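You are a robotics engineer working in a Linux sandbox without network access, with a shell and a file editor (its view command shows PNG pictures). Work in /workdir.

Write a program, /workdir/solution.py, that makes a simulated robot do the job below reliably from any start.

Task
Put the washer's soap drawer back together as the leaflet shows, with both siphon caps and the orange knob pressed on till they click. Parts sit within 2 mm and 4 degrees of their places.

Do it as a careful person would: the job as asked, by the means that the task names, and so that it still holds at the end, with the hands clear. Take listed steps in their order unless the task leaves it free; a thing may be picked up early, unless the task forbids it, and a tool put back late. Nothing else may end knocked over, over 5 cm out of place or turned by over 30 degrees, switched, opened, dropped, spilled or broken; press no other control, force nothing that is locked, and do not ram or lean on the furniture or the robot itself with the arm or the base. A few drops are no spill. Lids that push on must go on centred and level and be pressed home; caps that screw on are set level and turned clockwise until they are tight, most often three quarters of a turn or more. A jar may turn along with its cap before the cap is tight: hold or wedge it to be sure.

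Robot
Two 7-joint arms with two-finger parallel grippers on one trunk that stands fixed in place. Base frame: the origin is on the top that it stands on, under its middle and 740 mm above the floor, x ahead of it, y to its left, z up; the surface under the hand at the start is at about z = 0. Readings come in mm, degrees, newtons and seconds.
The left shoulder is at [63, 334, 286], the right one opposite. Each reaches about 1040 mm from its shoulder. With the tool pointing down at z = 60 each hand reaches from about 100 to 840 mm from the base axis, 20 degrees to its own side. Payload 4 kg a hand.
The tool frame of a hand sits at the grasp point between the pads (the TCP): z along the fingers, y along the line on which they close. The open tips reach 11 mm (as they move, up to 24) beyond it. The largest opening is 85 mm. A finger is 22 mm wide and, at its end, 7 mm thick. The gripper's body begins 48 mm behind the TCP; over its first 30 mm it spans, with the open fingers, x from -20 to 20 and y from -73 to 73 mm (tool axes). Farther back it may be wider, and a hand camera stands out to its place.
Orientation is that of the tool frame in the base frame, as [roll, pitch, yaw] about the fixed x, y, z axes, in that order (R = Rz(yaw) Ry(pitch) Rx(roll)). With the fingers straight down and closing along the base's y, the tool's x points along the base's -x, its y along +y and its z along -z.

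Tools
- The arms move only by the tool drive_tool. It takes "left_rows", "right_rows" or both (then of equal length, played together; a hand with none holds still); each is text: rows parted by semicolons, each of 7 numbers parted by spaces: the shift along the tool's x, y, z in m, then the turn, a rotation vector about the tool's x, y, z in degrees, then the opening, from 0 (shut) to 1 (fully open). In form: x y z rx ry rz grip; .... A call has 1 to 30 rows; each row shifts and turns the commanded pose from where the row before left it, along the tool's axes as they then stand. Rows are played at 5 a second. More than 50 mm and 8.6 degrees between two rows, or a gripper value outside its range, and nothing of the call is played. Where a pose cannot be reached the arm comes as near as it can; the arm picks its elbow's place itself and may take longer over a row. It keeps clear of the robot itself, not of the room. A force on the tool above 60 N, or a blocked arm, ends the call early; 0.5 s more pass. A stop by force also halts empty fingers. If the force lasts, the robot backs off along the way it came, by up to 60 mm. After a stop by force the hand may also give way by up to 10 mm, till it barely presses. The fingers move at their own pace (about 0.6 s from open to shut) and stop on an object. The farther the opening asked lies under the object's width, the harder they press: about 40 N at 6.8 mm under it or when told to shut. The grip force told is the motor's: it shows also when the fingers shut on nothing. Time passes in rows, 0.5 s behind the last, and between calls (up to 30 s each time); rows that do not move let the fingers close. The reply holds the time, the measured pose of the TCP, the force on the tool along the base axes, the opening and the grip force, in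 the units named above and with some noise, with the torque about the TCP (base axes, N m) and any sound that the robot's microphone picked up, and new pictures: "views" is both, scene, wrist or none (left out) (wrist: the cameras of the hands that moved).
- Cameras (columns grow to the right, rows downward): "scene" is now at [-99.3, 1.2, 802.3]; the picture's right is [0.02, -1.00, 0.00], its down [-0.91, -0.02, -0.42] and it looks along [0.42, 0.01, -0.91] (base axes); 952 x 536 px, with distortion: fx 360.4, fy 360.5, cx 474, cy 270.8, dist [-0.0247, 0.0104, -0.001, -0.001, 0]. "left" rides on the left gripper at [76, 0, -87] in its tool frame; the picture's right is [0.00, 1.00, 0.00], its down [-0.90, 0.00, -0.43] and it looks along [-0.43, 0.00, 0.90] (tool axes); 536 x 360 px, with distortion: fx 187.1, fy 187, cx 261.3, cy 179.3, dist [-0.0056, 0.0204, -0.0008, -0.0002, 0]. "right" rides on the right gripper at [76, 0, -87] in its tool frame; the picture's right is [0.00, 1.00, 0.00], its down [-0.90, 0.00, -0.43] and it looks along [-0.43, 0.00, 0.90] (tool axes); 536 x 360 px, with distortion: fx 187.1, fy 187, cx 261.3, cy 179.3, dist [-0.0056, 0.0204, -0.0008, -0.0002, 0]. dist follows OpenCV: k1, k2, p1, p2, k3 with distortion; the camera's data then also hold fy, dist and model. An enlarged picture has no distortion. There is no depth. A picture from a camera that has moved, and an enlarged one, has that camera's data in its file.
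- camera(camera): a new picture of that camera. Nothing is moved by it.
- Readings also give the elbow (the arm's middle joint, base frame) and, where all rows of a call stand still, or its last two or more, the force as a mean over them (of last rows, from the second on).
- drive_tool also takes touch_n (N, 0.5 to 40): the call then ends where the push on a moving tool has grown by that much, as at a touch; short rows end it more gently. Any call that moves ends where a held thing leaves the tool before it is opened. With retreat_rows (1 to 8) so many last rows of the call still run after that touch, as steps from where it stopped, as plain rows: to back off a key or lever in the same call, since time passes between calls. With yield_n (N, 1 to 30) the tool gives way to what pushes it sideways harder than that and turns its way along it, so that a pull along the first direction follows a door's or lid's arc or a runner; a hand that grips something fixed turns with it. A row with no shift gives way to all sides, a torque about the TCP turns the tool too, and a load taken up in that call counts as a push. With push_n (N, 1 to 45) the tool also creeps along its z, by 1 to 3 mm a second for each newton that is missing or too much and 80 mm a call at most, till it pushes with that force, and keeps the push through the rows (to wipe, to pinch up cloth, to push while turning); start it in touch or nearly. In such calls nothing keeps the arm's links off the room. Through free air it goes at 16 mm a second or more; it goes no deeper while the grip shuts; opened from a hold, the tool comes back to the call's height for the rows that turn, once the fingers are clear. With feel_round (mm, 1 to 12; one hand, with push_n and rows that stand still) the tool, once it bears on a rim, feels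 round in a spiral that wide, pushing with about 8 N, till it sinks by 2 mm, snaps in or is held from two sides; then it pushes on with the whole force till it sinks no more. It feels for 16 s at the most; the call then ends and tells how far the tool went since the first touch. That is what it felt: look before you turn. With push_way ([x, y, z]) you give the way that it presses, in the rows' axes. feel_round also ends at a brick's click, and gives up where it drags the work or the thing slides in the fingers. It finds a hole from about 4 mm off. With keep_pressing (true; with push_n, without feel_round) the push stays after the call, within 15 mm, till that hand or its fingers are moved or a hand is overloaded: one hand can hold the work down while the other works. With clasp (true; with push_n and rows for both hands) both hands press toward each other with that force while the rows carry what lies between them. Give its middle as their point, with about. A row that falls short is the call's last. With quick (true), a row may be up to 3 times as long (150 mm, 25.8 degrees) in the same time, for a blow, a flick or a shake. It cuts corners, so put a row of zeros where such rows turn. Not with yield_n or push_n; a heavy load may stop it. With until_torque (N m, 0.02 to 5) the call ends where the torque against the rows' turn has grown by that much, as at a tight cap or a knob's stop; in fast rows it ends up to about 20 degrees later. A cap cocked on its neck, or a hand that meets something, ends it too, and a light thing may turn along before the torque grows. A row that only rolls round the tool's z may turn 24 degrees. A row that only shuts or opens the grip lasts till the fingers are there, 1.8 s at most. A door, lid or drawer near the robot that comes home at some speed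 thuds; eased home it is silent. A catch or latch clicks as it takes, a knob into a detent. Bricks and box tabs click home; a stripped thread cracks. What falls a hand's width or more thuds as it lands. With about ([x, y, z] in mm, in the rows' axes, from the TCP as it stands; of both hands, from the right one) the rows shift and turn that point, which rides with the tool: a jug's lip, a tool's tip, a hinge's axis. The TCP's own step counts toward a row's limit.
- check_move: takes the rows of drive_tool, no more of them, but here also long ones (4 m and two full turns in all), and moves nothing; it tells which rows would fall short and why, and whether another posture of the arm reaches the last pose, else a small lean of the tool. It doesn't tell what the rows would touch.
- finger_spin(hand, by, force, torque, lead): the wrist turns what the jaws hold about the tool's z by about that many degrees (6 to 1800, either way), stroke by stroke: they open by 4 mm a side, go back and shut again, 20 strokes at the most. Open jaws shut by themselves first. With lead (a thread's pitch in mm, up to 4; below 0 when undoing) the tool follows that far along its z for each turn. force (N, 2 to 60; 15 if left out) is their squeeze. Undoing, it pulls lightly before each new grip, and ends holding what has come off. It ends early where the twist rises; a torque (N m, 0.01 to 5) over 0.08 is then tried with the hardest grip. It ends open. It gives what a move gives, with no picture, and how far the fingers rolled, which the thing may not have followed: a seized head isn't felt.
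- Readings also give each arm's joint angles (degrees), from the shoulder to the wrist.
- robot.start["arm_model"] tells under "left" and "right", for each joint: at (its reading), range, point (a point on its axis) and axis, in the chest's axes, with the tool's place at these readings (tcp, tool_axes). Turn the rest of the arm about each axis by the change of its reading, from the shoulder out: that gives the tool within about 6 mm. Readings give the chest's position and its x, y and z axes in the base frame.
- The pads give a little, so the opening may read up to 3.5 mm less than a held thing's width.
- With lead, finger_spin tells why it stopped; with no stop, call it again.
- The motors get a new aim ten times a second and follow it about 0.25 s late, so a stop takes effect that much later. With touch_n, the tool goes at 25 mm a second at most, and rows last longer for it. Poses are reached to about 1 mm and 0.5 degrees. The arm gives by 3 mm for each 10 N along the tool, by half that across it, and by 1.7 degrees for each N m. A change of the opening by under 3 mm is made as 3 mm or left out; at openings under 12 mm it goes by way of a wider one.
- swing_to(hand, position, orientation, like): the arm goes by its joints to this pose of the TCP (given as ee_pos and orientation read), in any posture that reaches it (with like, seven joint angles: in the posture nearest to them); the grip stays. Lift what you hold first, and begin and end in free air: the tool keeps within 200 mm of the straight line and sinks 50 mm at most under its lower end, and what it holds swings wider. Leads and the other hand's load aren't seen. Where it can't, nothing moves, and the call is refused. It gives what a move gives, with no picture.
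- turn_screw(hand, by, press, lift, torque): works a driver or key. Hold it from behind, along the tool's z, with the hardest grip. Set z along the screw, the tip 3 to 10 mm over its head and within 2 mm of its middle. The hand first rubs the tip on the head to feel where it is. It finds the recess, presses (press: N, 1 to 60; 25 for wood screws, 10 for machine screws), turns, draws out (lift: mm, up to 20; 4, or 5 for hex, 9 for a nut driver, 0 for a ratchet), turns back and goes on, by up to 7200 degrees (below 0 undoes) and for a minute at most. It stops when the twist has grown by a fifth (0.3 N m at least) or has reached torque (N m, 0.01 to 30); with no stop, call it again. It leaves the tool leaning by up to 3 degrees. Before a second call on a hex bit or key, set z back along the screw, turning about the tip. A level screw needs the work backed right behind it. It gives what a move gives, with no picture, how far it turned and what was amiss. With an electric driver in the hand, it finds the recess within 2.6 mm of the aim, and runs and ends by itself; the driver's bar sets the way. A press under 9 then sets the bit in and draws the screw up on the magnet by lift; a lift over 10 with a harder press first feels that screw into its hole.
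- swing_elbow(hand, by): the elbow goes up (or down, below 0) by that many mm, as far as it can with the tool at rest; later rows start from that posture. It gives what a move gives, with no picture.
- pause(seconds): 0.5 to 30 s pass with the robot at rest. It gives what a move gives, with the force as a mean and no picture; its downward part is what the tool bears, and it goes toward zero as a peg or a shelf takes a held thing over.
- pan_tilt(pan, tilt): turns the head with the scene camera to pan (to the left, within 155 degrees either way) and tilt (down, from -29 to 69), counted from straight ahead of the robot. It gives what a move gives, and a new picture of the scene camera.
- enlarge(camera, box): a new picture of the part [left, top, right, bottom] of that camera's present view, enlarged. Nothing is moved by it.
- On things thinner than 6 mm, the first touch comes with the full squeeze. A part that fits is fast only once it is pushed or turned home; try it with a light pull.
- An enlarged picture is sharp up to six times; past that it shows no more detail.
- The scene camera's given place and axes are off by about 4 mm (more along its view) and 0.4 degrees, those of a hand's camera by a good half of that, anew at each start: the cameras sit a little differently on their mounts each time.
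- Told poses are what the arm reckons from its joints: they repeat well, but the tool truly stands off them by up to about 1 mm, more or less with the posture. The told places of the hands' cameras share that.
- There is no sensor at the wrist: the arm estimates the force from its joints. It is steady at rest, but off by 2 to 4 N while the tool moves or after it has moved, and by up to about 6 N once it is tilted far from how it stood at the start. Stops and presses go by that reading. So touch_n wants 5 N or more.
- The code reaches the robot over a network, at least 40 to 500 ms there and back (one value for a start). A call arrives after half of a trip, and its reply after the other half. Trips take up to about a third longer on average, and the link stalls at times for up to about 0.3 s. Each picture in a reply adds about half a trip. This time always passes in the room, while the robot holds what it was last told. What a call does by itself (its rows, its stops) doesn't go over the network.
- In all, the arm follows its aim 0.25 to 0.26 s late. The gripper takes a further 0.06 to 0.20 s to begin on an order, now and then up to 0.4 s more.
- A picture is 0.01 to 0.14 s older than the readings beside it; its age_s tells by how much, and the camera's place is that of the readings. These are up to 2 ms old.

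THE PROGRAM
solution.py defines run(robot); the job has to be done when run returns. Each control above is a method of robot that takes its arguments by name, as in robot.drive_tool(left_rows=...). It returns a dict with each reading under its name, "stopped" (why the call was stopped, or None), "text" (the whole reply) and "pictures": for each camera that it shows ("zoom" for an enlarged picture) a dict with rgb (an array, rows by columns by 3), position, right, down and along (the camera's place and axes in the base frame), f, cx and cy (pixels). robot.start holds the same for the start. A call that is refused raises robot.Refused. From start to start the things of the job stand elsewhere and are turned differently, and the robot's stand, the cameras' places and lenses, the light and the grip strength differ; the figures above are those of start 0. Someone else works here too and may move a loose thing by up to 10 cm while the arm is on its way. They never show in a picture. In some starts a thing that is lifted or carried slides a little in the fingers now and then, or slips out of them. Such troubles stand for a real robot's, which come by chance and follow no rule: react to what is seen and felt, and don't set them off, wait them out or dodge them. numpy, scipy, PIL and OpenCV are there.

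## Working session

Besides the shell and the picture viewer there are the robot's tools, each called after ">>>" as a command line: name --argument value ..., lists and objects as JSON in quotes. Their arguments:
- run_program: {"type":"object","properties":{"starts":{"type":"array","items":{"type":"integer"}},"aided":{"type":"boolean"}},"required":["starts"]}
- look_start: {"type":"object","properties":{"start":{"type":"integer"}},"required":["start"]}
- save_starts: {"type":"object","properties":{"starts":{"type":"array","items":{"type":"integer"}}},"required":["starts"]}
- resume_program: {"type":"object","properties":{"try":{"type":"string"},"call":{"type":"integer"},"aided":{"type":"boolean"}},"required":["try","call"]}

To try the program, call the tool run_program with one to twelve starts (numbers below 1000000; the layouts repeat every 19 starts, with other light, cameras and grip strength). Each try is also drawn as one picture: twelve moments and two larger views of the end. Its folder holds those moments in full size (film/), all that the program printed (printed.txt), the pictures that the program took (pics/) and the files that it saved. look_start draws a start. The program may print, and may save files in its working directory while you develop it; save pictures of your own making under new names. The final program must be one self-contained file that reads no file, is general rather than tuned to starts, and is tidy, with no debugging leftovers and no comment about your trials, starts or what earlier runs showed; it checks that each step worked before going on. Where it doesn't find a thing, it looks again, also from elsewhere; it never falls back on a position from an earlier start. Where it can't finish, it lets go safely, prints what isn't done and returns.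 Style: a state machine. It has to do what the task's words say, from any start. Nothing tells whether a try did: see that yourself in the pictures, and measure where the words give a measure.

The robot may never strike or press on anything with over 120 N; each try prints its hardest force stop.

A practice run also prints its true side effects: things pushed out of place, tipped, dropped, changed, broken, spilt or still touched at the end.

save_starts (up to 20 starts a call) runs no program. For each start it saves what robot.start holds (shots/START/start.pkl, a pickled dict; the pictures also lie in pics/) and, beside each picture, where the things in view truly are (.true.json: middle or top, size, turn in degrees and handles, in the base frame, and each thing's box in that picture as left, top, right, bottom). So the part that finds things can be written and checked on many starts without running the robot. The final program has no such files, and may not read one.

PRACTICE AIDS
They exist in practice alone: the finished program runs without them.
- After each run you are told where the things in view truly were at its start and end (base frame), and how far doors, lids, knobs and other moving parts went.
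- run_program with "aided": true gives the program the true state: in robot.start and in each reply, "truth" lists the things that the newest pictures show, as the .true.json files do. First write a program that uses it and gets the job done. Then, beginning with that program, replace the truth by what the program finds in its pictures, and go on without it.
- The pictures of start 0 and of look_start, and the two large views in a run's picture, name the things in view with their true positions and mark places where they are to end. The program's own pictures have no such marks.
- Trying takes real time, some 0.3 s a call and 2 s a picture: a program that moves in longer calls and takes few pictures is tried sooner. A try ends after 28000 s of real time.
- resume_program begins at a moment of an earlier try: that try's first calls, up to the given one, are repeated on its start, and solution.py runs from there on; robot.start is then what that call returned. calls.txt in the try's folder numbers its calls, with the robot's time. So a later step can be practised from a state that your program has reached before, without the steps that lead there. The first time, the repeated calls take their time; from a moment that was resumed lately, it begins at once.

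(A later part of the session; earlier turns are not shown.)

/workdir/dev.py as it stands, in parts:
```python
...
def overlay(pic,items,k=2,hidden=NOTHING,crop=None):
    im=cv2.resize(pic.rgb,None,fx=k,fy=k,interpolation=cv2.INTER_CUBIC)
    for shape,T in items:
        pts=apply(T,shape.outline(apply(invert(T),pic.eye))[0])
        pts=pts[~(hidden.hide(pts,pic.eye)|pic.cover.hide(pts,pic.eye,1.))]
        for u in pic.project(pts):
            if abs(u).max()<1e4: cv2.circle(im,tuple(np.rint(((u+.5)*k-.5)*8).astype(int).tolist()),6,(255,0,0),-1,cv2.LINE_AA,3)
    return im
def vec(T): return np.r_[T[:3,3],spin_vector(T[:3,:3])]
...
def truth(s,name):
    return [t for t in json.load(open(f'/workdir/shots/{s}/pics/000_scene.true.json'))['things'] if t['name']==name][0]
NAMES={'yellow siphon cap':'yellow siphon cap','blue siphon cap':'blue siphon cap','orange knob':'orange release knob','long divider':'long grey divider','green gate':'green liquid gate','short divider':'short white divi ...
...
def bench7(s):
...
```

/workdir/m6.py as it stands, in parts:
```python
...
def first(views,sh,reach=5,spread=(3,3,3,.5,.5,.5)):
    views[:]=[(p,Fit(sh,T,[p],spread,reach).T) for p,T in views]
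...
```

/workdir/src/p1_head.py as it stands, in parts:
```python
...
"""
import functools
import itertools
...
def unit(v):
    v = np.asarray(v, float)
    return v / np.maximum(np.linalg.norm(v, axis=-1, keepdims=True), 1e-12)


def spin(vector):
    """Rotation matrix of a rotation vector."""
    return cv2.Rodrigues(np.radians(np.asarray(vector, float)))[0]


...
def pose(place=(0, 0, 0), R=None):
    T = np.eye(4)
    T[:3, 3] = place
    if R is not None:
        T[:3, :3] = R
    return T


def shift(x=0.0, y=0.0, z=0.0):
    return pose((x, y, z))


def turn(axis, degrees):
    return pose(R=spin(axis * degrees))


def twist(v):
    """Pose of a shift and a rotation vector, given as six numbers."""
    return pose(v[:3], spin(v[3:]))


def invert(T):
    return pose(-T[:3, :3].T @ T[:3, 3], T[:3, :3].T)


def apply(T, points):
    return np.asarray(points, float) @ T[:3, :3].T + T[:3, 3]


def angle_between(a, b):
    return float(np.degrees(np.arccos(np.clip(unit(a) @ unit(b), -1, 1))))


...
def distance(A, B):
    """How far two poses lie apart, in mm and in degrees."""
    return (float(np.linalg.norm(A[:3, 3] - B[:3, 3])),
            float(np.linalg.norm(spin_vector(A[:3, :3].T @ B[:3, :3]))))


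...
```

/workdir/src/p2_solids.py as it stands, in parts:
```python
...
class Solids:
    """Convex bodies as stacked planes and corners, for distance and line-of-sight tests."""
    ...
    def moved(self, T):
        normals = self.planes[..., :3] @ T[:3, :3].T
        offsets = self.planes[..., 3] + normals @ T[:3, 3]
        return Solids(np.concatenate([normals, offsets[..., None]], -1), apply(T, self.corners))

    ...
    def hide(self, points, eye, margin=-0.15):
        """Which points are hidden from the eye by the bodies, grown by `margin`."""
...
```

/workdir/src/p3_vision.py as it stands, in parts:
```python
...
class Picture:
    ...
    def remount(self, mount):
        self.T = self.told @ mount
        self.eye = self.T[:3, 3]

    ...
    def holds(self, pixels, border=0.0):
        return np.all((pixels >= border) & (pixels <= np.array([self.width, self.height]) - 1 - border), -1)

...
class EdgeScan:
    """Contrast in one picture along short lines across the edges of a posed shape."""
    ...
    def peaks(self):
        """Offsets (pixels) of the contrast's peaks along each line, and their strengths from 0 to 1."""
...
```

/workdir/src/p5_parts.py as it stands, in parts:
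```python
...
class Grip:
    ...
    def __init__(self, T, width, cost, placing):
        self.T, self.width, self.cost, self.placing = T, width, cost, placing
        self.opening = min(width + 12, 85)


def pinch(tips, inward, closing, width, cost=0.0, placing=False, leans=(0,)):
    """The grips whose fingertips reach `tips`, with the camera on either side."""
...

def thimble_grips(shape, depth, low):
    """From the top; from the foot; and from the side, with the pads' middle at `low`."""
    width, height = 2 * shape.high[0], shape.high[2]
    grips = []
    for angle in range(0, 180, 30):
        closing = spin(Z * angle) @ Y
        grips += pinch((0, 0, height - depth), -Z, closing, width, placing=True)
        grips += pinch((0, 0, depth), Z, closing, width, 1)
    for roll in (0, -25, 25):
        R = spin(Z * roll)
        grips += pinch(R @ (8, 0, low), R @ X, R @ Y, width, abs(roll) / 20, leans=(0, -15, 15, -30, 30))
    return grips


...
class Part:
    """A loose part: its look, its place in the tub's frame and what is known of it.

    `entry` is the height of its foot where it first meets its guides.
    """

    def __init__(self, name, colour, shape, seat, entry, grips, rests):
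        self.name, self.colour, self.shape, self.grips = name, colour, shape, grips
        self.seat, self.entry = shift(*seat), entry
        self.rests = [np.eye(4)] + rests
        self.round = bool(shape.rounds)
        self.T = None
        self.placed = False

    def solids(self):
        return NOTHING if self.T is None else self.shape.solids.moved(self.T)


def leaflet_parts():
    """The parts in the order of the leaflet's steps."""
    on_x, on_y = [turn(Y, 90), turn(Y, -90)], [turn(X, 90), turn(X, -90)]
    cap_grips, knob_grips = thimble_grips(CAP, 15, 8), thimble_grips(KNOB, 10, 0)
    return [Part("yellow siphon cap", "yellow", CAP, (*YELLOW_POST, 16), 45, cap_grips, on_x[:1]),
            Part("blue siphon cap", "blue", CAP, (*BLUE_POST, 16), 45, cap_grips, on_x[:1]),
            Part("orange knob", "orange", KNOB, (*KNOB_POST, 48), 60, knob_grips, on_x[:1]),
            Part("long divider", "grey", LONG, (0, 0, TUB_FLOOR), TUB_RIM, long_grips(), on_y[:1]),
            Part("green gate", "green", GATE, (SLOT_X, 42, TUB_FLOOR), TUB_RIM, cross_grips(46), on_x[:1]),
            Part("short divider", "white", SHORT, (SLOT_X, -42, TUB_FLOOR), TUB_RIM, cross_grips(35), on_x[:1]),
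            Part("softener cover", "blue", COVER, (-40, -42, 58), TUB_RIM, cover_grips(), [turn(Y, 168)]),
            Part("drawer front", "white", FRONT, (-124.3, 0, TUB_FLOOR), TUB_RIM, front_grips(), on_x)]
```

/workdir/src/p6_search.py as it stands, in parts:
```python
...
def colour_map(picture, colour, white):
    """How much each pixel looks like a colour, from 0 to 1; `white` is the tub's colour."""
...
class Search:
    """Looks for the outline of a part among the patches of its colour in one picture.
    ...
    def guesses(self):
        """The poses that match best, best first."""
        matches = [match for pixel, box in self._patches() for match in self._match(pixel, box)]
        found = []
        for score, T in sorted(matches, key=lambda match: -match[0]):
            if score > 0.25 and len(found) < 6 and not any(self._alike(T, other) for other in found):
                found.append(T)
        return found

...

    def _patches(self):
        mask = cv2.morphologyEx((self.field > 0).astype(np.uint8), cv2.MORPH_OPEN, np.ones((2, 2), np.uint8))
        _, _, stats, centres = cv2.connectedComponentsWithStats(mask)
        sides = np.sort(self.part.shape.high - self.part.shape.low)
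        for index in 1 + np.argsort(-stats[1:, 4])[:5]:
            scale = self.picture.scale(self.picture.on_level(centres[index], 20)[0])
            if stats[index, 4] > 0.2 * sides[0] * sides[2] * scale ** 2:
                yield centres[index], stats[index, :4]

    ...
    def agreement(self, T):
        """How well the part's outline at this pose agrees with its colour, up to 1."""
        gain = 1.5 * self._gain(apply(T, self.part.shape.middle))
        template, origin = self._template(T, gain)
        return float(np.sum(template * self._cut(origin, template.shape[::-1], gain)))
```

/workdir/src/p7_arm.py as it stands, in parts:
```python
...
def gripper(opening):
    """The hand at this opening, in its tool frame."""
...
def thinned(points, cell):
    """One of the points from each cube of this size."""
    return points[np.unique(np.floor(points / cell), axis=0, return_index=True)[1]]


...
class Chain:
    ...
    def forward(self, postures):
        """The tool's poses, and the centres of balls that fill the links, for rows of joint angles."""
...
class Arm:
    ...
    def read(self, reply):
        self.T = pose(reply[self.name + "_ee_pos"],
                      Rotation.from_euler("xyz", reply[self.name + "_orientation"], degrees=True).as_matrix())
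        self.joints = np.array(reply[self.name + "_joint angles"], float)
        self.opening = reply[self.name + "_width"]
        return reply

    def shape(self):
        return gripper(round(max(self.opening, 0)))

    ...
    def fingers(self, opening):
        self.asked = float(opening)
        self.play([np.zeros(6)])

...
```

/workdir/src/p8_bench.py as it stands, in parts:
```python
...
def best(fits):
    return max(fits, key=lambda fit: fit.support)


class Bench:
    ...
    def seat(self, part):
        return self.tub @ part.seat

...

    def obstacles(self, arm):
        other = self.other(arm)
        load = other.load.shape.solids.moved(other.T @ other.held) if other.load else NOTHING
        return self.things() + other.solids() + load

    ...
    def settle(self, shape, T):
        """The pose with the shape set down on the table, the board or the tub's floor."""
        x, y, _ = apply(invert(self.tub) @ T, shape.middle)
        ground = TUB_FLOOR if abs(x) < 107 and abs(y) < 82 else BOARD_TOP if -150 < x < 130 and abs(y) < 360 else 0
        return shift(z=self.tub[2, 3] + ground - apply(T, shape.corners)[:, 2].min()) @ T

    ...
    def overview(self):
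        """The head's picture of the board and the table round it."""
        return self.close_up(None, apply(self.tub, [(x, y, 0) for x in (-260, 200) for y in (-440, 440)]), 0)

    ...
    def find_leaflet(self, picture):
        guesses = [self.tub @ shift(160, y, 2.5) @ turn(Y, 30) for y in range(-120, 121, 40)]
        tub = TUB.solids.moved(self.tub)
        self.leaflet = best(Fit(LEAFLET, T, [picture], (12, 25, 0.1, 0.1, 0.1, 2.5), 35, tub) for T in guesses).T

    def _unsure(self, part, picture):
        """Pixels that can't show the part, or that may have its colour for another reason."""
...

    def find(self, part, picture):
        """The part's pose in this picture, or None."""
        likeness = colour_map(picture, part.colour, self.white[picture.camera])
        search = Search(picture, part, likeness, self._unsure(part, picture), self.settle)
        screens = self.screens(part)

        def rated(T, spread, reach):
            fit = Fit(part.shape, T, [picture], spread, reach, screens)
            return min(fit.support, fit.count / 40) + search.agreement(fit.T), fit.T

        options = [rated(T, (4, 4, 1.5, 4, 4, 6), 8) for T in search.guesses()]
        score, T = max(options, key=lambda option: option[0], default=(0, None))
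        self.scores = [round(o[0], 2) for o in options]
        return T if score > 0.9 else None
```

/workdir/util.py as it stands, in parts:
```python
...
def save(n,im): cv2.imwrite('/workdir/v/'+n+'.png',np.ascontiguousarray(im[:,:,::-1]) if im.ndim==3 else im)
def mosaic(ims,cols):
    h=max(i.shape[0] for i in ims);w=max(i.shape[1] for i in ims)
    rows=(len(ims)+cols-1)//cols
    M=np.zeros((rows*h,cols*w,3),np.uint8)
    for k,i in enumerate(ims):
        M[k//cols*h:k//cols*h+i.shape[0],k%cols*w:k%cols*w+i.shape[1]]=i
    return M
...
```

View /workdir/v/a.png

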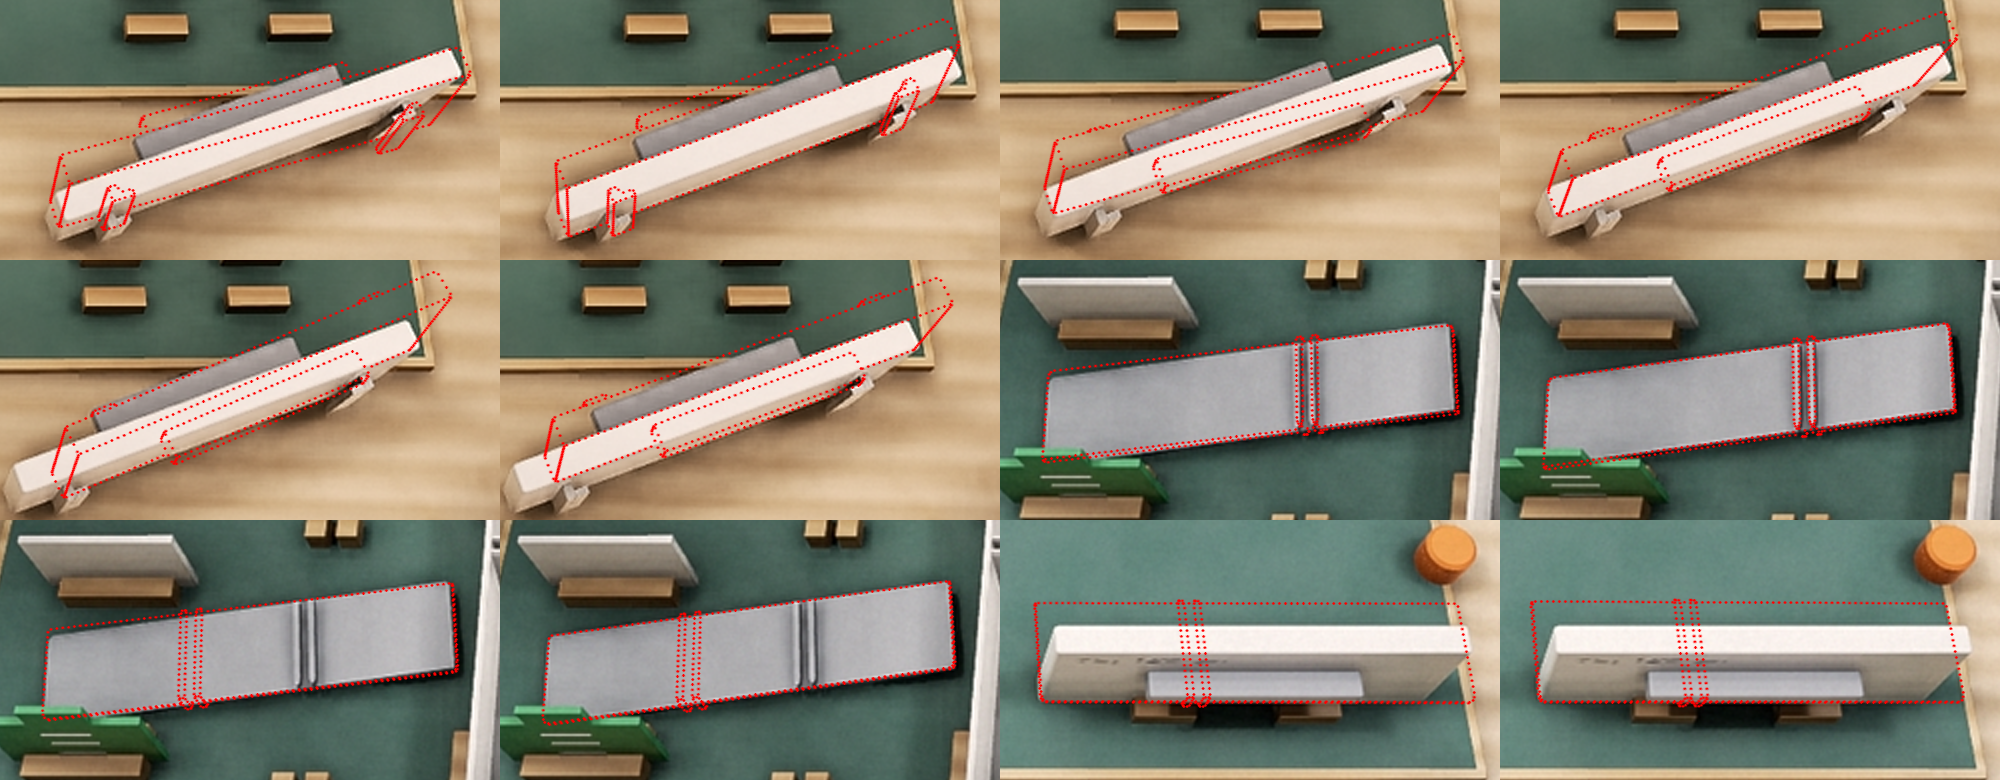

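```bash
cd /workdir && python3 - <<'E'
p='src/p1_head.py';s=open(p).read()
s=s.replace('''def apply(T, points):''','''def about(point, T):
    """The move T, made about this point instead of the origin."""
    return shift(*point) @ T @ shift(*-np.asarray(point, float))


def raised(T, height):
    return shift(z=height) @ T


def backed(T, length):
    """A tool pose, drawn back along its fingers."""
    return T @ shift(z=-length)


def apply(T, points):''')
open(p,'w').write(s)

p='src/p8_bench.py';s=open(p).read()
a=s.index('    def find(self')
s=s[:a]+'''    def find(self, part, picture):
        """The poses at which this picture may show the part, the likeliest first."""
        likeness = colour_map(picture, part.colour, self.white[picture.camera])
        search = Search(picture, part, likeness, self._unsure(part, picture), self.settle)
        screens = self.screens(part)

        def rated(T):
            fit = Fit(part.shape, T, [picture], (4, 4, 1.5, 4, 4, 6), 8, screens)
            return min(fit.support, fit.count / 40) + search.agreement(fit.T) + 0.1 * fit.T[2, 2], fit.T

        options = sorted(map(rated, search.guesses()), key=lambda option: -option[0])
        random = np.random.default_rng(0)
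        for attempt in range(24):
            if not options or options[0][0] > 1.6:
                break
            T = options[attempt % 3 % len(options)][1]
            shaken = about(apply(T, part.shape.middle), twist(random.normal(size=6) * (4, 4, 0, 6, 6, 3))) @ T
            options = sorted(options + [rated(self.settle(part.shape, shaken))], key=lambda option: -option[0])
        self.scores = [round(o[0], 2) for o in options[:6]]
        return part.distinct([T for score, T in options if score > max(1.0, options[0][0] - 0.3)])
'''
open(p,'w').write(s)

p='src/p6_search.py';s=open(p).read()
a=s.index('        found = []\n');b=s.index('    def _patches')
s=s[:a]+'''        return self.part.distinct([T for score, T in sorted(matches, key=lambda m: -m[0]) if score > 0.25])[:6]

'''+s[b:]
open(p,'w').write(s)

p='src/p5_parts.py';s=open(p).read()
s=s.replace('''        return NOTHING if self.T is None else self.shape.solids.moved(self.T)
''','''        return NOTHING if self.T is None else self.shape.solids.moved(self.T)

    def middle(self):
        return apply(self.T, self.shape.middle)

    def apart(self, A, B):
        """How far the part's middle moves, and by how much it turns, between two poses."""
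        angle = angle_between(A[:3, 2], B[:3, 2]) if self.round else distance(A, B)[1]
        return float(np.linalg.norm(apply(A, self.shape.middle) - apply(B, self.shape.middle))), angle

    def distinct(self, poses):
        """The first few of these poses, leaving out those that are much like an earlier one."""
        kept = []
        for T in poses:
            if len(kept) < 6 and all(np.any(np.greater(self.apart(T, other), (6, 20))) for other in kept):
                kept.append(T)
        return kept
''')
open(p,'w').write(s)
E
cat > m14.py <<'E'
from dev import *
import sys
ims=[]
for s in map(int,sys.argv[1:]):
    b,z=bench7(s)
    for part in sorted(b.parts,key=lambda p:-np.prod(np.sort(p.shape.high-p.shape.low)[1:])):
        t=time.time()
        g=b.find(part,z);part.T=g[0] if g else None
        tr=truth(s,NAMES[part.name])
        print(s,part.name[:6],b.scores[0],len(g),None if part.T is None else ((part.middle()-tr['centre']).round(0).astype(int),round(angle_between(part.T[:3,2],Z)),tr['tilt']),'%.1fs'%(time.time()-t),end=' | ')
    print()
    im=overlay(z,[(p.shape,p.T) for p in b.parts if p.T is not None],1)
    ims.append(im[100:])
save('a',mosaic(ims,2))
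E
python3 m14.py 0 3 5 7 8 9 10 12 13 14 17 18 | sed 's/array//g;s/  */ /g'
```

```text
0 drawer 1.61 2 (([ 3, 0, -1]), 13, 8) 1.3s | 0 soften 1.86 1 (([ 1, -1, -2]), 0, 0) 0.5s | 0 long d 1.88 2 (([1, 0, 0]), 1, 0) 0.4s | 0 green 1.61 2 (([-1, -2, 4]), 0, 0) 0.5s | 0 short 1.64 2 (([1, 0, 1]), 1, 0) 0.5s | 0 yellow 1.48 1 (([-1, 0, 1]), 92, 89) 1.3s | 0 blue s 1.51 1 (([-3, 1, 4]), 96, 89) 1.7s | 0 orange 1.79 3 (([ 0, -1, 0]), 1, 0) 0.3s | 
3 drawer 1.96 2 (([ 0, -1, -1]), 1, 0) 0.6s | 3 soften 1.86 1 (([ 1, 0, -1]), 1, 0) 0.5s | 3 long d 1.69 2 (([-1, 0, 1]), 93, 90) 0.4s | 3 green 1.64 2 (([0, 1, 1]), 1, 0) 0.3s | 3 short 1.72 2 (([0, 1, 1]), 1, 0) 0.6s | 3 yellow 1.63 2 (([-2, 2, 9]), 3, 89) 0.3s | 3 blue s 1.59 2 (([0, 0, 2]), 86, 89) 1.4s | 3 orange 1.81 2 (([ 1, -1, 0]), 1, 0) 0.3s | 
5 drawer 1.83 1 (([ 1, -1, -5]), 5, 4) 0.6s | 5 soften 1.69 1 (([ 1, -1, -2]), 0, 0) 0.5s | 5 long d 1.82 2 (([0, 0, 1]), 1, 0) 0.4s | 5 green 1.78 2 (([0, 1, 0]), 1, 0) 0.3s | 5 short 1.67 2 (([0, 1, 1]), 1, 0) 0.6s | 5 yellow 1.61 1 (([1, 0, 1]), 89, 89) 1.1s | 5 blue s 1.44 1 (([-1, 1, 4]), 81, 89) 1.4s | 5 orange 1.78 3 (([ 1, -1, 0]), 2, 0) 0.3s | 
7 drawer 1.99 2 (([-1, -2, -1]), 1, 0) 0.6s | 7 soften 1.82 1 (([ 0, -2, -2]), 0, 0) 0.5s | 7 long d 1.79 1 (([ 3, 1, -6]), 107, 74) 0.4s | 7 green 1.7 2 (([0, 0, 1]), 0, 0) 0.3s | 7 short 1.67 2 (([0, 0, 1]), 1, 0) 0.7s | 7 yellow 1.66 2 (([-2, 0, 5]), 5, 74) 0.3s | 7 blue s 1.77 1 (([ 0, -3, 1]), 95, 89) 0.3s | 7 orange 1.85 2 (([-1, -2, 0]), 1, 0) 0.3s | 
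8 drawer 1.91 2 (([0, 0, 0]), 1, 0) 0.6s | 8 soften 1.83 1 (([ 1, -1, -1]), 0, 0) 0.5s | 8 long d 1.77 1 (([0, 0, 0]), 1, 0) 0.4s | 8 green 1.8 2 (([0, 0, 1]), 1, 0) 0.3s | 8 short 1.74 2 (([3, 2, 0]), 7, 0) 0.6s | 8 yellow 1.58 1 (([ 1, 0, -1]), 76, 106) 1.3s | 8 blue s 1.43 3 (([-1, 1, 2]), 95, 89) 1.4s | 8 orange 1.79 2 (([ 1, -1, 0]), 1, 0) 0.3s | 
9 drawer 1.88 1 (([ 0, 0, -2]), 1, 0) 0.6s | 9 soften 1.87 1 (([ 0, 0, -1]), 0, 0) 0.5s | 9 long d 1.61 1 (([ 2, 2, -5]), 77, 76) 0.4s | 9 green 1.56 2 (([-3, -1, 5]), 1, 0) 1.3s | 9 short 1.52 3 (([-3, -1, 5]), 1, 0) 1.6s | 9 yellow 1.59 2 (([-1, 1, 3]), 85, 89) 1.3s | 9 blue s 1.59 1 (([-2, 1, 5]), 96, 89) 1.3s | 9 orange 1.78 3 (([1, 0, 0]), 1, 0) 0.3s | 
10 drawer 1.95 1 (([ 0, -1, -1]), 1, 0) 0.6s | 10 soften 1.93 1 (([ 1, -1, -2]), 0, 0) 0.5s | 10 long d 1.82 1 (([1, 0, 0]), 1, 0) 0.3s | 10 green 1.6 2 (([0, 0, 2]), 1, 0) 0.4s | 10 short 1.62 2 (([1, 1, 1]), 1, 0) 0.5s | 10 yellow 1.5 1 (([1, 0, 0]), 89, 88) 1.3s | 10 blue s 1.63 2 (([-2, 0, 3]), 94, 89) 0.5s | 10 orange 1.64 2 (([ 0, -1, 0]), 19, 25) 0.5s | 
12 drawer 1.92 2 (([ 0, 0, -1]), 1, 0) 0.6s | 12 soften 1.87 1 (([ 1, 0, -1]), 1, 0) 0.5s | 12 long d 1.8 1 (([-1, 1, 1]), 0, 0) 0.2s | 12 green 1.61 2 (([-1, 1, 1]), 2, 0) 0.3s | 12 short 1.6 2 (([0, 1, 4]), 6, 0) 0.7s | 12 yellow 1.45 2 (([-1, 1, 2]), 96, 89) 1.3s | 12 blue s 1.74 1 (([0, 1, 0]), 89, 89) 0.3s | 12 orange 1.58 2 (([0, 2, 2]), 92, 90) 1.4s | 
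13 drawer 1.92 2 (([-1, -1, -1]), 1, 0) 0.6s | 13 soften 1.8 1 (([ 0, -2, -1]), 1, 0) 0.5s | 13 long d 1.82 2 (([1, 0, 0]), 1, 0) 0.4s | 13 green 1.4 3 (([ 0, -1, 3]), 0, 0) 1.3s | 13 short 1.6 3 (([ 1, -2, 6]), 7, 0) 0.9s | 13 yellow 1.59 2 (([-1, 0, 1]), 94, 89) 1.3s | 13 blue s 1.83 1 (([ 0, -2, 0]), 90, 90) 0.3s | 13 orange 1.78 2 (([ 0, -2, 0]), 0, 0) 0.3s | 
14 drawer 1.8 2 (([-1, -1, 0]), 1, 0) 0.6s | 14 soften 1.85 1 (([ 0, 0, -2]), 0, 0) 0.5s | 14 long d 1.73 2 (([-1, 0, 0]), 0, 0) 0.3s | 14 green 1.65 2 (([-1, 1, 0]), 1, 0) 0.3s | 14 short 1.67 2 (([-1, 1, 0]), 1, 0) 0.5s | 14 yellow 1.6 2 (([-3, 0, 6]), 103, 89) 1.3s | 14 blue s 1.75 1 (([0, 0, 0]), 88, 89) 0.3s | 14 orange 1.88 2 (([ 0, -1, 0]), 1, 0) 0.3s | 
17 drawer 1.94 2 (([0, 0, 0]), 0, 0) 0.5s | 17 soften 1.83 1 (([ 1, 0, -1]), 1, 0) 0.5s | 17 long d 1.76 2 (([-1, 0, 2]), 91, 90) 0.3s | 17 green 1.69 2 (([0, 1, 1]), 0, 0) 0.3s | 17 short 1.71 2 (([4, 4, 0]), 7, 0) 0.5s | 17 yellow 1.57 3 (([0, 0, 1]), 88, 88) 1.3s | 17 blue s 1.62 1 (([0, 1, 2]), 89, 89) 0.3s | 17 orange 1.77 2 (([0, 0, 0]), 1, 0) 0.3s | 
18 drawer 1.99 2 (([-1, -1, 0]), 1, 0) 0.6s | 18 soften 1.77 1 (([ 0, -1, -1]), 1, 0) 0.5s | 18 long d 1.83 2 (([1, 0, 0]), 1, 0) 0.4s | 18 green 1.54 3 (([-1, -2, 5]), 0, 0) 1.3s | 18 short 1.56 2 (([1, 0, 4]), 5, 0) 1.5s | 18 yellow 1.48 1 (([-3, 1, 5]), 85, 89) 1.3s | 18 blue s 1.6 2 (([-3, 0, 2]), 95, 89) 1.1s | 18 orange 1.71 2 (([-1, -1, 0]), 1, 0) 0.3s | 
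```

```bash
cd /workdir && sed -i 's/(4, 4, 1.5, 4, 4, 6), 8, screens/(4, 4, 0.3, 4, 4, 6), 8, screens/; s/ + 0.1 \* fit.T\[2, 2\], fit.T/ + 0.1 * fit.T[2, 2] * (part.shape is not CAP), fit.T/' src/p8_bench.py && cat >> src/p8_bench.py <<'E'

    def look_round(self):
        """Finds the leaflet and all loose parts anew in the head's picture, the large ones first."""
        picture = self.overview()
        self.find_leaflet(picture)
        loose = [part for part in self.parts if not part.placed]
        before = {part: part.T for part in loose}
        for part in loose:
            part.T = None
        for part in sorted(loose, key=lambda part: -part.area):
            part.guesses = self.find(part, picture)
            part.T = part.guesses[0] if part.guesses else None

    # -- measuring

    def evidence(self, part, T, pictures):
        """Length of the part's edges that show at this pose, less that of those which fail to."""
        screens, total = self.screens(part), 0.0
        for picture in pictures:
            scan = EdgeScan(picture, part.shape, T, 1.0, screens)
            if len(scan.points):
                offsets, gains = scan.peaks()
                near = np.exp(-0.5 * (offsets / max(1.0, 0.3 * scan.scale)) ** 2)
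                total += part.shape.spacing * np.sum((gains * near).max(1) - 0.25)
        return total

    def measure(self, part, guesses, pictures):
        """The best fit to these pictures, of the guesses and of their look-alikes."""
        screens = self.screens(part)

        def fitted(T, spread, reach):
            return Fit(part.shape, T, pictures, spread, reach, screens)

        fit = best(fitted(T, (5, 5, 5, 6, 6, 5), 10) for T in guesses[:4])
        random = np.random.default_rng(0)
        for _ in range(8):
            if fit.support < 0.65:
                shaken = about(apply(fit.T, part.shape.middle), twist(random.normal(size=6) * 5)) @ fit.T
                fit = best([fit, fitted(shaken, (5, 5, 5, 6, 6, 5), 10)])
        rivals = [fitted(T, (1.5, 1.5, 1.5, 2, 2, 2), 3) for T in part.look_alikes(fit.T)]
        self.scores = [round(self.evidence(part, rival.T, pictures)) for rival in rivals]
        return max(rivals, key=lambda rival: self.evidence(part, rival.T, pictures))

    def anchor(self, pictures, part):
        """Corrects the pose of pictures from one viewpoint by the tub in the first of them."""
        screens = sum((p.solids() for p in self.parts if p.placed or p is part), NOTHING)
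        fit = Fit(TUB, self.tub, pictures[:1], (1.5, 1.5, 1.5, 0.4, 0.4, 0.4), 4, screens)
        if fit.support < 0.4 or fit.count < 100:
            return []
        for picture in pictures:
            picture.remount(invert(picture.told) @ self.tub @ invert(fit.T) @ picture.T)
        return pictures
E
python3 - <<'E'
p='/workdir/src/p5_parts.py';s=open(p).read()
s=s.replace('''        self.round = bool(shape.rounds)
        self.T = None
''','''        self.round = bool(shape.rounds)
        self.size = shape.high - shape.low
        self.area = np.prod(np.sort(self.size)[1:])
        self.T, self.guesses = None, []
''')
s=s.replace('''    def apart(self''','''    def corners(self):
        return apply(self.T, list(itertools.product(*zip(self.shape.low, self.shape.high))))

    def look_alikes(self, T):
        """This pose, and those turned end over end that could be taken for it."""
        standing = T[2, 2] > 0.8
        axes = [X] if self.round else [Z] if standing else [X, Y, Z]
        if self.shape in (SHORT, GATE):
            axes = [] if standing else [X]
        return [T] + [T @ about(self.shape.middle, turn(axis, 180)) for axis in axes]

    def canonical(self, T):
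        """The one among the same-looking poses that the grips are laid out for."""
        if self.round:
            return T @ turn(Z, np.degrees(np.arctan2(-T[2, 1], -T[2, 0])))
        if self.shape in (SHORT, GATE) and T[0, 0] < 0:
            return T @ turn(Z, 180)
        return T

    def apart(self''')
s=s.replace('''        self.T, self.width, self.cost, self.placing = T, width, cost, placing
        self.opening = min(width + 12, 85)
''','''        self.T, self.width, self.cost, self.placing = T, width, cost, placing
''')
s=s.replace('''def thimble_grips(shape, depth, low):
    """From the top; from the foot; and from the side, with the pads' middle at `low`."""''','''def thimble_grips(shape, depths, levels):
    """From the top and from the foot, `depths` deep; from the side, with the pads' middle at `levels`."""''')
s=s.replace('''    for angle in range(0, 180, 30):
        closing = spin(Z * angle) @ Y
        grips += pinch((0, 0, height - depth), -Z, closing, width, placing=True)
        grips += pinch((0, 0, depth), Z, closing, width, 1)
    for roll in (0, -25, 25):
        R = spin(Z * roll)
        grips += pinch(R @ (8, 0, low), R @ X, R @ Y, width, abs(roll) / 20, leans=(0, -15, 15, -30, 30))
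''','''    for angle, (rank, depth) in itertools.product(range(0, 180, 30), enumerate(depths)):
        closing = spin(Z * angle) @ Y
        grips += pinch((0, 0, height - depth), -Z, closing, width, rank, placing=True)
        grips += pinch((0, 0, depth), Z, closing, width, 1 + rank)
    for roll, (rank, level), beyond in itertools.product((0, -25, 25), enumerate(levels), (7.5, 4)):
        R = spin(Z * roll)
        cost = abs(roll) / 20 + rank + (7.5 - beyond) / 2
        grips += pinch(R @ (beyond, 0, level), R @ X, R @ Y, width, cost, leans=(0, -15, 15, -30, 30))
''')
s=s.replace("thimble_grips(CAP, 15, 8), thimble_grips(KNOB, 10, 0)","thimble_grips(CAP, (15, 11), (8, 13, 30)), thimble_grips(KNOB, (13, 9), (-1, 11))")
open(p,'w').write(s)
p='/workdir/src/p8_bench.py';s=open(p).read()
s=s.replace("        before = {part: part.T for part in loose}\n","")
s=s.replace('''    def obstacles(self, arm):
        other = self.other(arm)
''','''    def obstacles(self, arm, parked=False):
        """All that is in an arm's way, with the other arm as it stands or once it is parked."""
        other = self.other(arm)
        if parked:
            return self.things() + other.solids(other.rest)
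''')
open(p,'w').write(s)
E
cat > src/p9_plan.py <<'E'


# ------------------------------------------------------------------- planning

STANDOFF = 75.0
LIFT = 90.0
HOVER = 12.0
SIGHT = unit((-0.3, 0, 0.954))

Pick = collections.namedtuple("Pick", "cost arm grip opening posture hand_over")
HandOver = collections.namedtuple("HandOver", "cost grip giving taking")
Place = collections.namedtuple("Place", "cost T posture")


def cheapest(options):
    return min((o for o in options if o is not None and np.isfinite(o.cost)), key=lambda o: o.cost, default=None)


def room(opening, poses, solids):
    """The least gap between the hand, at these poses, and the solids."""
    points = gripper(round(opening)).points
    return solids.gaps(np.vstack([apply(T, points) for T in poses]), 12).min()


def approach(G):
    return [backed(G, length) for length in (0, 8, 20, 40, STANDOFF)]


def slanting(azimuth, zenith):
    """A line of sight that looks down at this angle from plumb, toward this bearing."""
    return spin(Z * azimuth) @ spin(-Y * zenith) @ -Z


def plan_view(bench, arms, points, sights, reach, screens=NOTHING, keep_off=NOTHING):
    """The arm and posture whose camera best sees these points; `sights` come in order of liking."""
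    centre, found = points.mean(0), (np.inf, None, None)
    for arm in arms:
        obstacles = bench.obstacles(arm, parked=not bench.other(arm).load) + keep_off
        hand = thinned(arm.shape().points, 14)
        for rank, sight in enumerate(sights):
            eye = centre - sight * reach
            blind = rank / 3 + 6 * screens.hide(points, eye).mean()
            aimed = Rotation.align_vectors([sight], [SIGHT])[0].as_matrix()
            for roll in range(0, 360, 30) if blind + 1 < found[0] else ():
                R = spin(sight * roll) @ aimed
                T = pose(eye - R @ arm.camera[:3, 3], R)
                gap = obstacles.gaps(apply(T, hand), 40).min()
                cost, posture = arm.posture([T], obstacles) if gap > 25 else (np.inf, None)
                cost += blind + angle_between(R[:, 2], -Z) / 60
                if cost < found[0]:
                    found = (cost, arm, posture)
    return found[1:]


def plan_place(bench, arm, part, held, width):
    """The best way for this arm to bring the part, held so, down onto its seat."""
    things, obstacles = bench.things(part), bench.obstacles(arm, parked=True)
    options = []
    for angle in range(0, 360, 30) if part.round else (0,):
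        T = bench.seat(part) @ turn(Z, angle)
        G = T @ invert(held)
        gap = room(width + 6, [G], things) if G[2, 2] < -0.7 else 0
        if gap > 1:
            cost, posture = arm.posture([raised(G, part.travel + STANDOFF), G], obstacles, arm.rest)
            options.append(Place(cost + 4 / gap + angle_between(G[:3, 2], -Z) / 30, T, posture))
    return cheapest(options)


@functools.lru_cache(maxsize=None)
def hands_apart(giving, taking):
    """The least gap between two hands while one takes a part from the other."""
    def gap(grip, slack, other):
        moving, still = gripper(round(min(grip.width + slack, 85))), gripper(round(other.width))
        poses = [invert(other.T) @ T for T in approach(grip.T)]
        return min(still.solids.gaps(np.vstack([apply(T, moving.points) for T in poses]), 12).min(),
                   moving.solids.gaps(apply(invert(poses[0]), still.points), 12).min())

    first = gap(taking, 12, giving)
    return first if first < 1 else min(first, gap(giving, 10, taking))


def plan_meeting(bench, giver, giving, taking):
    """Where two hands, leaning toward each other like a V, pass a part with these grips."""
    taker, things = bench.other(giver), bench.things()
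    a, b = giving.T[:3, 2], taking.T[:3, 2]
    across = unit(b - a)
    downs = [unit(a + b)] if angle_between(a, b) < 150 else [s * giving.T[:3, i] for s in SIDES for i in (0, 1)]
    side = np.sign(giver.chain.shoulder[1])
    meeting = (giving.T[:3, 3] + taking.T[:3, 3]) / 2
    options = [(abs(yaw) / 45 + abs(tilt) / 30 + abs(lean) / 40 + (y == 0) + z / 200, down, yaw, tilt, lean, y, z)
               for down in downs for yaw in (0, -30, 30, -60, 60) for tilt in (0, -20, 20) for lean in (0, 25, -25)
               for y in (-180, 180, 0) for z in (150, 220)]
    found = None
    for liking, down, yaw, tilt, lean, y, z in sorted(options, key=lambda option: option[0])[:120]:
        if found and liking + 4 > found.cost:
            break
        wanted = spin(Z * yaw) @ spin(Y * -lean) @ spin(X * tilt)
        R = wanted @ Rotation.align_vectors([side * Y, -Z], [across, down], [10, 1])[0].as_matrix()
        T = pose(apply(bench.tub, (0, y, z)) - R @ meeting, R)
        G, H = T @ giving.T, T @ taking.T
        if min(room(giving.width, [G], things), room(taking.width, [H], things)) < 12:
            continue
        cost, first = giver.posture([G, backed(G, STANDOFF)], things + taker.solids(taker.rest), giver.rest)
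        if first is not None:
            more, second = taker.posture([backed(H, STANDOFF), H], things + giver.solids(first), taker.rest)
            found = cheapest([found, HandOver(liking + cost + more, taking, first, second)])
    return found


def plan_hand_over(bench, giver, part, giving, places):
    """The best way to pass the part to a placing grip of the other hand; `places` keeps what was planned."""
    taker = bench.other(giver)
    grips = [g for g in part.grips if g.placing and angle_between(g.T[:3, 2], giving.T[:3, 2]) > 55]
    grips = [(g.cost + 6 / hands_apart(giving, g), g) for g in grips if hands_apart(giving, g) > 2]
    options = []
    for cost, grip in sorted(grips, key=lambda option: option[0])[:8]:
        if (taker, grip) not in places:
            places[taker, grip] = plan_place(bench, taker, part, invert(grip.T), grip.width)
        meeting = places[taker, grip] and plan_meeting(bench, giver, giving, grip)
        if meeting:
            options.append(meeting._replace(cost=meeting.cost + cost + places[taker, grip].cost))
        if len(options) == 2:
            break
    return cheapest(options)


def plain_picks(bench, part):
    """All clear ways to lift the part, the best first."""
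    things, picks = bench.things(part), []
    for grip in part.grips:
        G = part.T @ grip.T
        slant = angle_between(G[:3, 2], -Z)
        if slant > 48 or room(grip.width, [G], things) < 1:
            continue
        openings = [(min(grip.width + slack, 85), 12 / slack) for slack in (14, 7)]
        gaps = [room(opening, approach(G), things) for opening, _ in openings]
        choices = [(cost + 4 / min(gap, 6), opening) for (opening, cost), gap in zip(openings, gaps) if gap > 1]
        if choices:
            cost, opening = min(choices)
            picks += [Pick(cost + grip.cost + slant / 30, arm, grip, opening, None, None) for arm in bench.arms]
    found = []
    for pick in sorted(picks, key=lambda pick: pick.cost):
        if len(found) < 40:
            G = part.T @ pick.grip.T
            cost, posture = pick.arm.posture([backed(G, STANDOFF), G, raised(G, LIFT)], bench.obstacles(pick.arm, True),
                                             pick.arm.rest)
            if posture is not None:
                found.append(pick._replace(cost=pick.cost + cost, posture=posture))
    return sorted(found, key=lambda pick: pick.cost)


def plan_pick(bench, part, picks):
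    """The best of these picks from which the part can go on to its seat, directly or by the other hand."""
    places, options = {}, []
    for pick in [pick for pick in picks if pick.grip.placing]:
        place = plan_place(bench, pick.arm, part, invert(pick.grip.T), pick.grip.width) if len(options) < 4 else None
        if place:
            options.append(pick._replace(cost=pick.cost + place.cost))
    for pick in () if options else picks:
        hand_over = plan_hand_over(bench, pick.arm, part, pick.grip, places) if len(options) < 3 else None
        if hand_over:
            options.append(pick._replace(cost=pick.cost + hand_over.cost, hand_over=hand_over))
    return cheapest(options)


def plan_set_down(bench, arm):
    """A free spot and a stable way to lay down what the arm holds."""
    part, things, obstacles = arm.load, bench.things(), bench.obstacles(arm)
    spots = apply(bench.tub, [(x, y, 22) for x in range(-220, 101, 20) for y in range(-320, 321, 20)])
    beside = Solids(things.planes[things.high[:, 2] > 15], things.corners[things.high[:, 2] > 15])
    free = beside.gaps(spots, np.linalg.norm(part.size) / 2 + 50) - np.linalg.norm(spots - arm.T[:3, 3], axis=1) / 30
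    R = (arm.T @ arm.held)[:3, :3]
    lying = [part.canonical(pose(R=Rotation.align_vectors([Z], [-arm.held[2, :3]])[0].as_matrix()))]
    options = []
    for spot in thinned(spots[np.argsort(-free)[:40]], 60):
        for rest, angle in itertools.product(part.rests, range(0, 360, 30)):
            pass
    return cheapest(options)
E
sed -i 's/^import functools/import collections\nimport functools/' src/p1_head.py
python3 - <<'E'
p='/workdir/src/p5_parts.py';s=open(p).read()
s=s.replace("self.seat, self.entry = shift(*seat), entry","self.seat, self.travel = shift(*seat), entry - seat[2]")
s=s.replace("    `entry` is the height of its foot where it first meets its guides.","    `entry` is the height of its foot where it first meets its guides, `travel` its way from there.")
open(p,'w').write(s)
E
cat > m16.py <<'E'
from dev import *
import sys
for s in map(int,sys.argv[1:]):
    b,z=bench7(s)
    b.overview=lambda:z
    b.look_round()
    for part in b.parts:
        t=time.time()
        g=part.guesses
        if part.shape is CAP: g=[T for T in g if abs(T[2,2])<.5]
        part.T=part.canonical(b.settle(part.shape,g[0]))
        picks=plain_picks(b,part);t1=time.time()-t
        p=plan_pick(b,part,picks)
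        print(s,part.name[:6],len(picks),p and (round(p.cost,1),p.arm.name,round(p.grip.cost,1),p.opening,p.hand_over and (round(p.hand_over.cost,1),p.hand_over.grip.cost,vec(invert(b.tub)@p.arm.chain.forward(p.hand_over.giving)[0][0])[:3].round())),'%.1f %.1fs'%(t1,time.time()-t))
        part.T=b.seat(part);part.placed=True
E
python3 m16.py 0 3 9
```

```text
0 yellow 40 (np.float64(11.5), 'right', 0.0, np.float64(34.8), (np.float64(7.9), 0.0, array([  0., 160., 142.]))) 0.5 1.1s
0 blue s 40 (np.float64(10.6), 'left', 0.0, np.float64(34.8), (np.float64(7.0), 0.0, array([ -0., 200., 142.]))) 0.9 1.1s
0 orange 24 (np.float64(4.8), 'right', 0.0, np.float64(38.8), None) 0.3 0.4s
0 long d 30 (np.float64(5.0), 'right', 0.0, 18, None) 0.2 0.3s
0 green  10 (np.float64(6.4), 'right', 0.5, 18, None) 0.1 0.1s
0 short  24 (np.float64(5.6), 'left', 0.0, 18, None) 0.1 0.2s
0 soften 12 (np.float64(4.8), 'right', 0.0, 28, None) 0.1 0.1s
0 drawer 10 (np.float64(8.3), 'left', 0.0, 28, None) 0.1 0.1s
3 yellow 40 (np.float64(11.5), 'right', 0.0, np.float64(34.8), (np.float64(7.9), 0.0, array([ -0., 160., 212.]))) 0.7 1.3s
3 blue s 40 (np.float64(13.6), 'right', 0.0, np.float64(34.8), (np.float64(8.4), 0.0, array([ -0., 160., 212.]))) 0.7 1.3s
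3 orange 16 (np.float64(5.6), 'left', 0.0, np.float64(38.8), None) 0.2 0.3s
3 long d 16 (np.float64(12.7), 'right', 1.0, 25, (np.float64(8.4), 0.3, array([-21., 158., 154.]))) 0.2 0.9s
3 green  12 (np.float64(5.2), 'right', 0.0, 18, None) 0.1 0.2s
3 short  28 (np.float64(5.6), 'right', 0.0, 18, None) 0.2 0.2s
3 soften 10 (np.float64(5.4), 'right', 0.0, 28, None) 0.1 0.1s
3 drawer 20 (np.float64(6.9), 'left', 0.0, 28, None) 0.2 0.2s
9 yellow 4 None 0.1 0.5s
9 blue s 40 (np.float64(10.9), 'left', 0.0, np.float64(34.8), (np.float64(7.0), 0.0, array([  0., 200., 142.]))) 0.7 1.4s
9 orange 40 (np.float64(4.7), 'right', 0.0, np.float64(38.8), None) 0.2 0.4s
9 long d 8 (np.float64(11.6), 'left', 1.0, 25, (np.float64(6.9), 0.3, array([ 21., 202., 147.]))) 0.1 0.8s
9 green  8 (np.float64(6.4), 'right', 0.5, 18, None) 0.1 0.2s
9 short  24 (np.float64(5.6), 'left', 0.0, 18, None) 0.1 0.2s
9 soften 12 (np.float64(5.3), 'left', 0.0, 28, None) 0.1 0.1s
9 drawer 11 (np.float64(8.2), 'left', 0.0, 28, None) 0.1 0.1s
```

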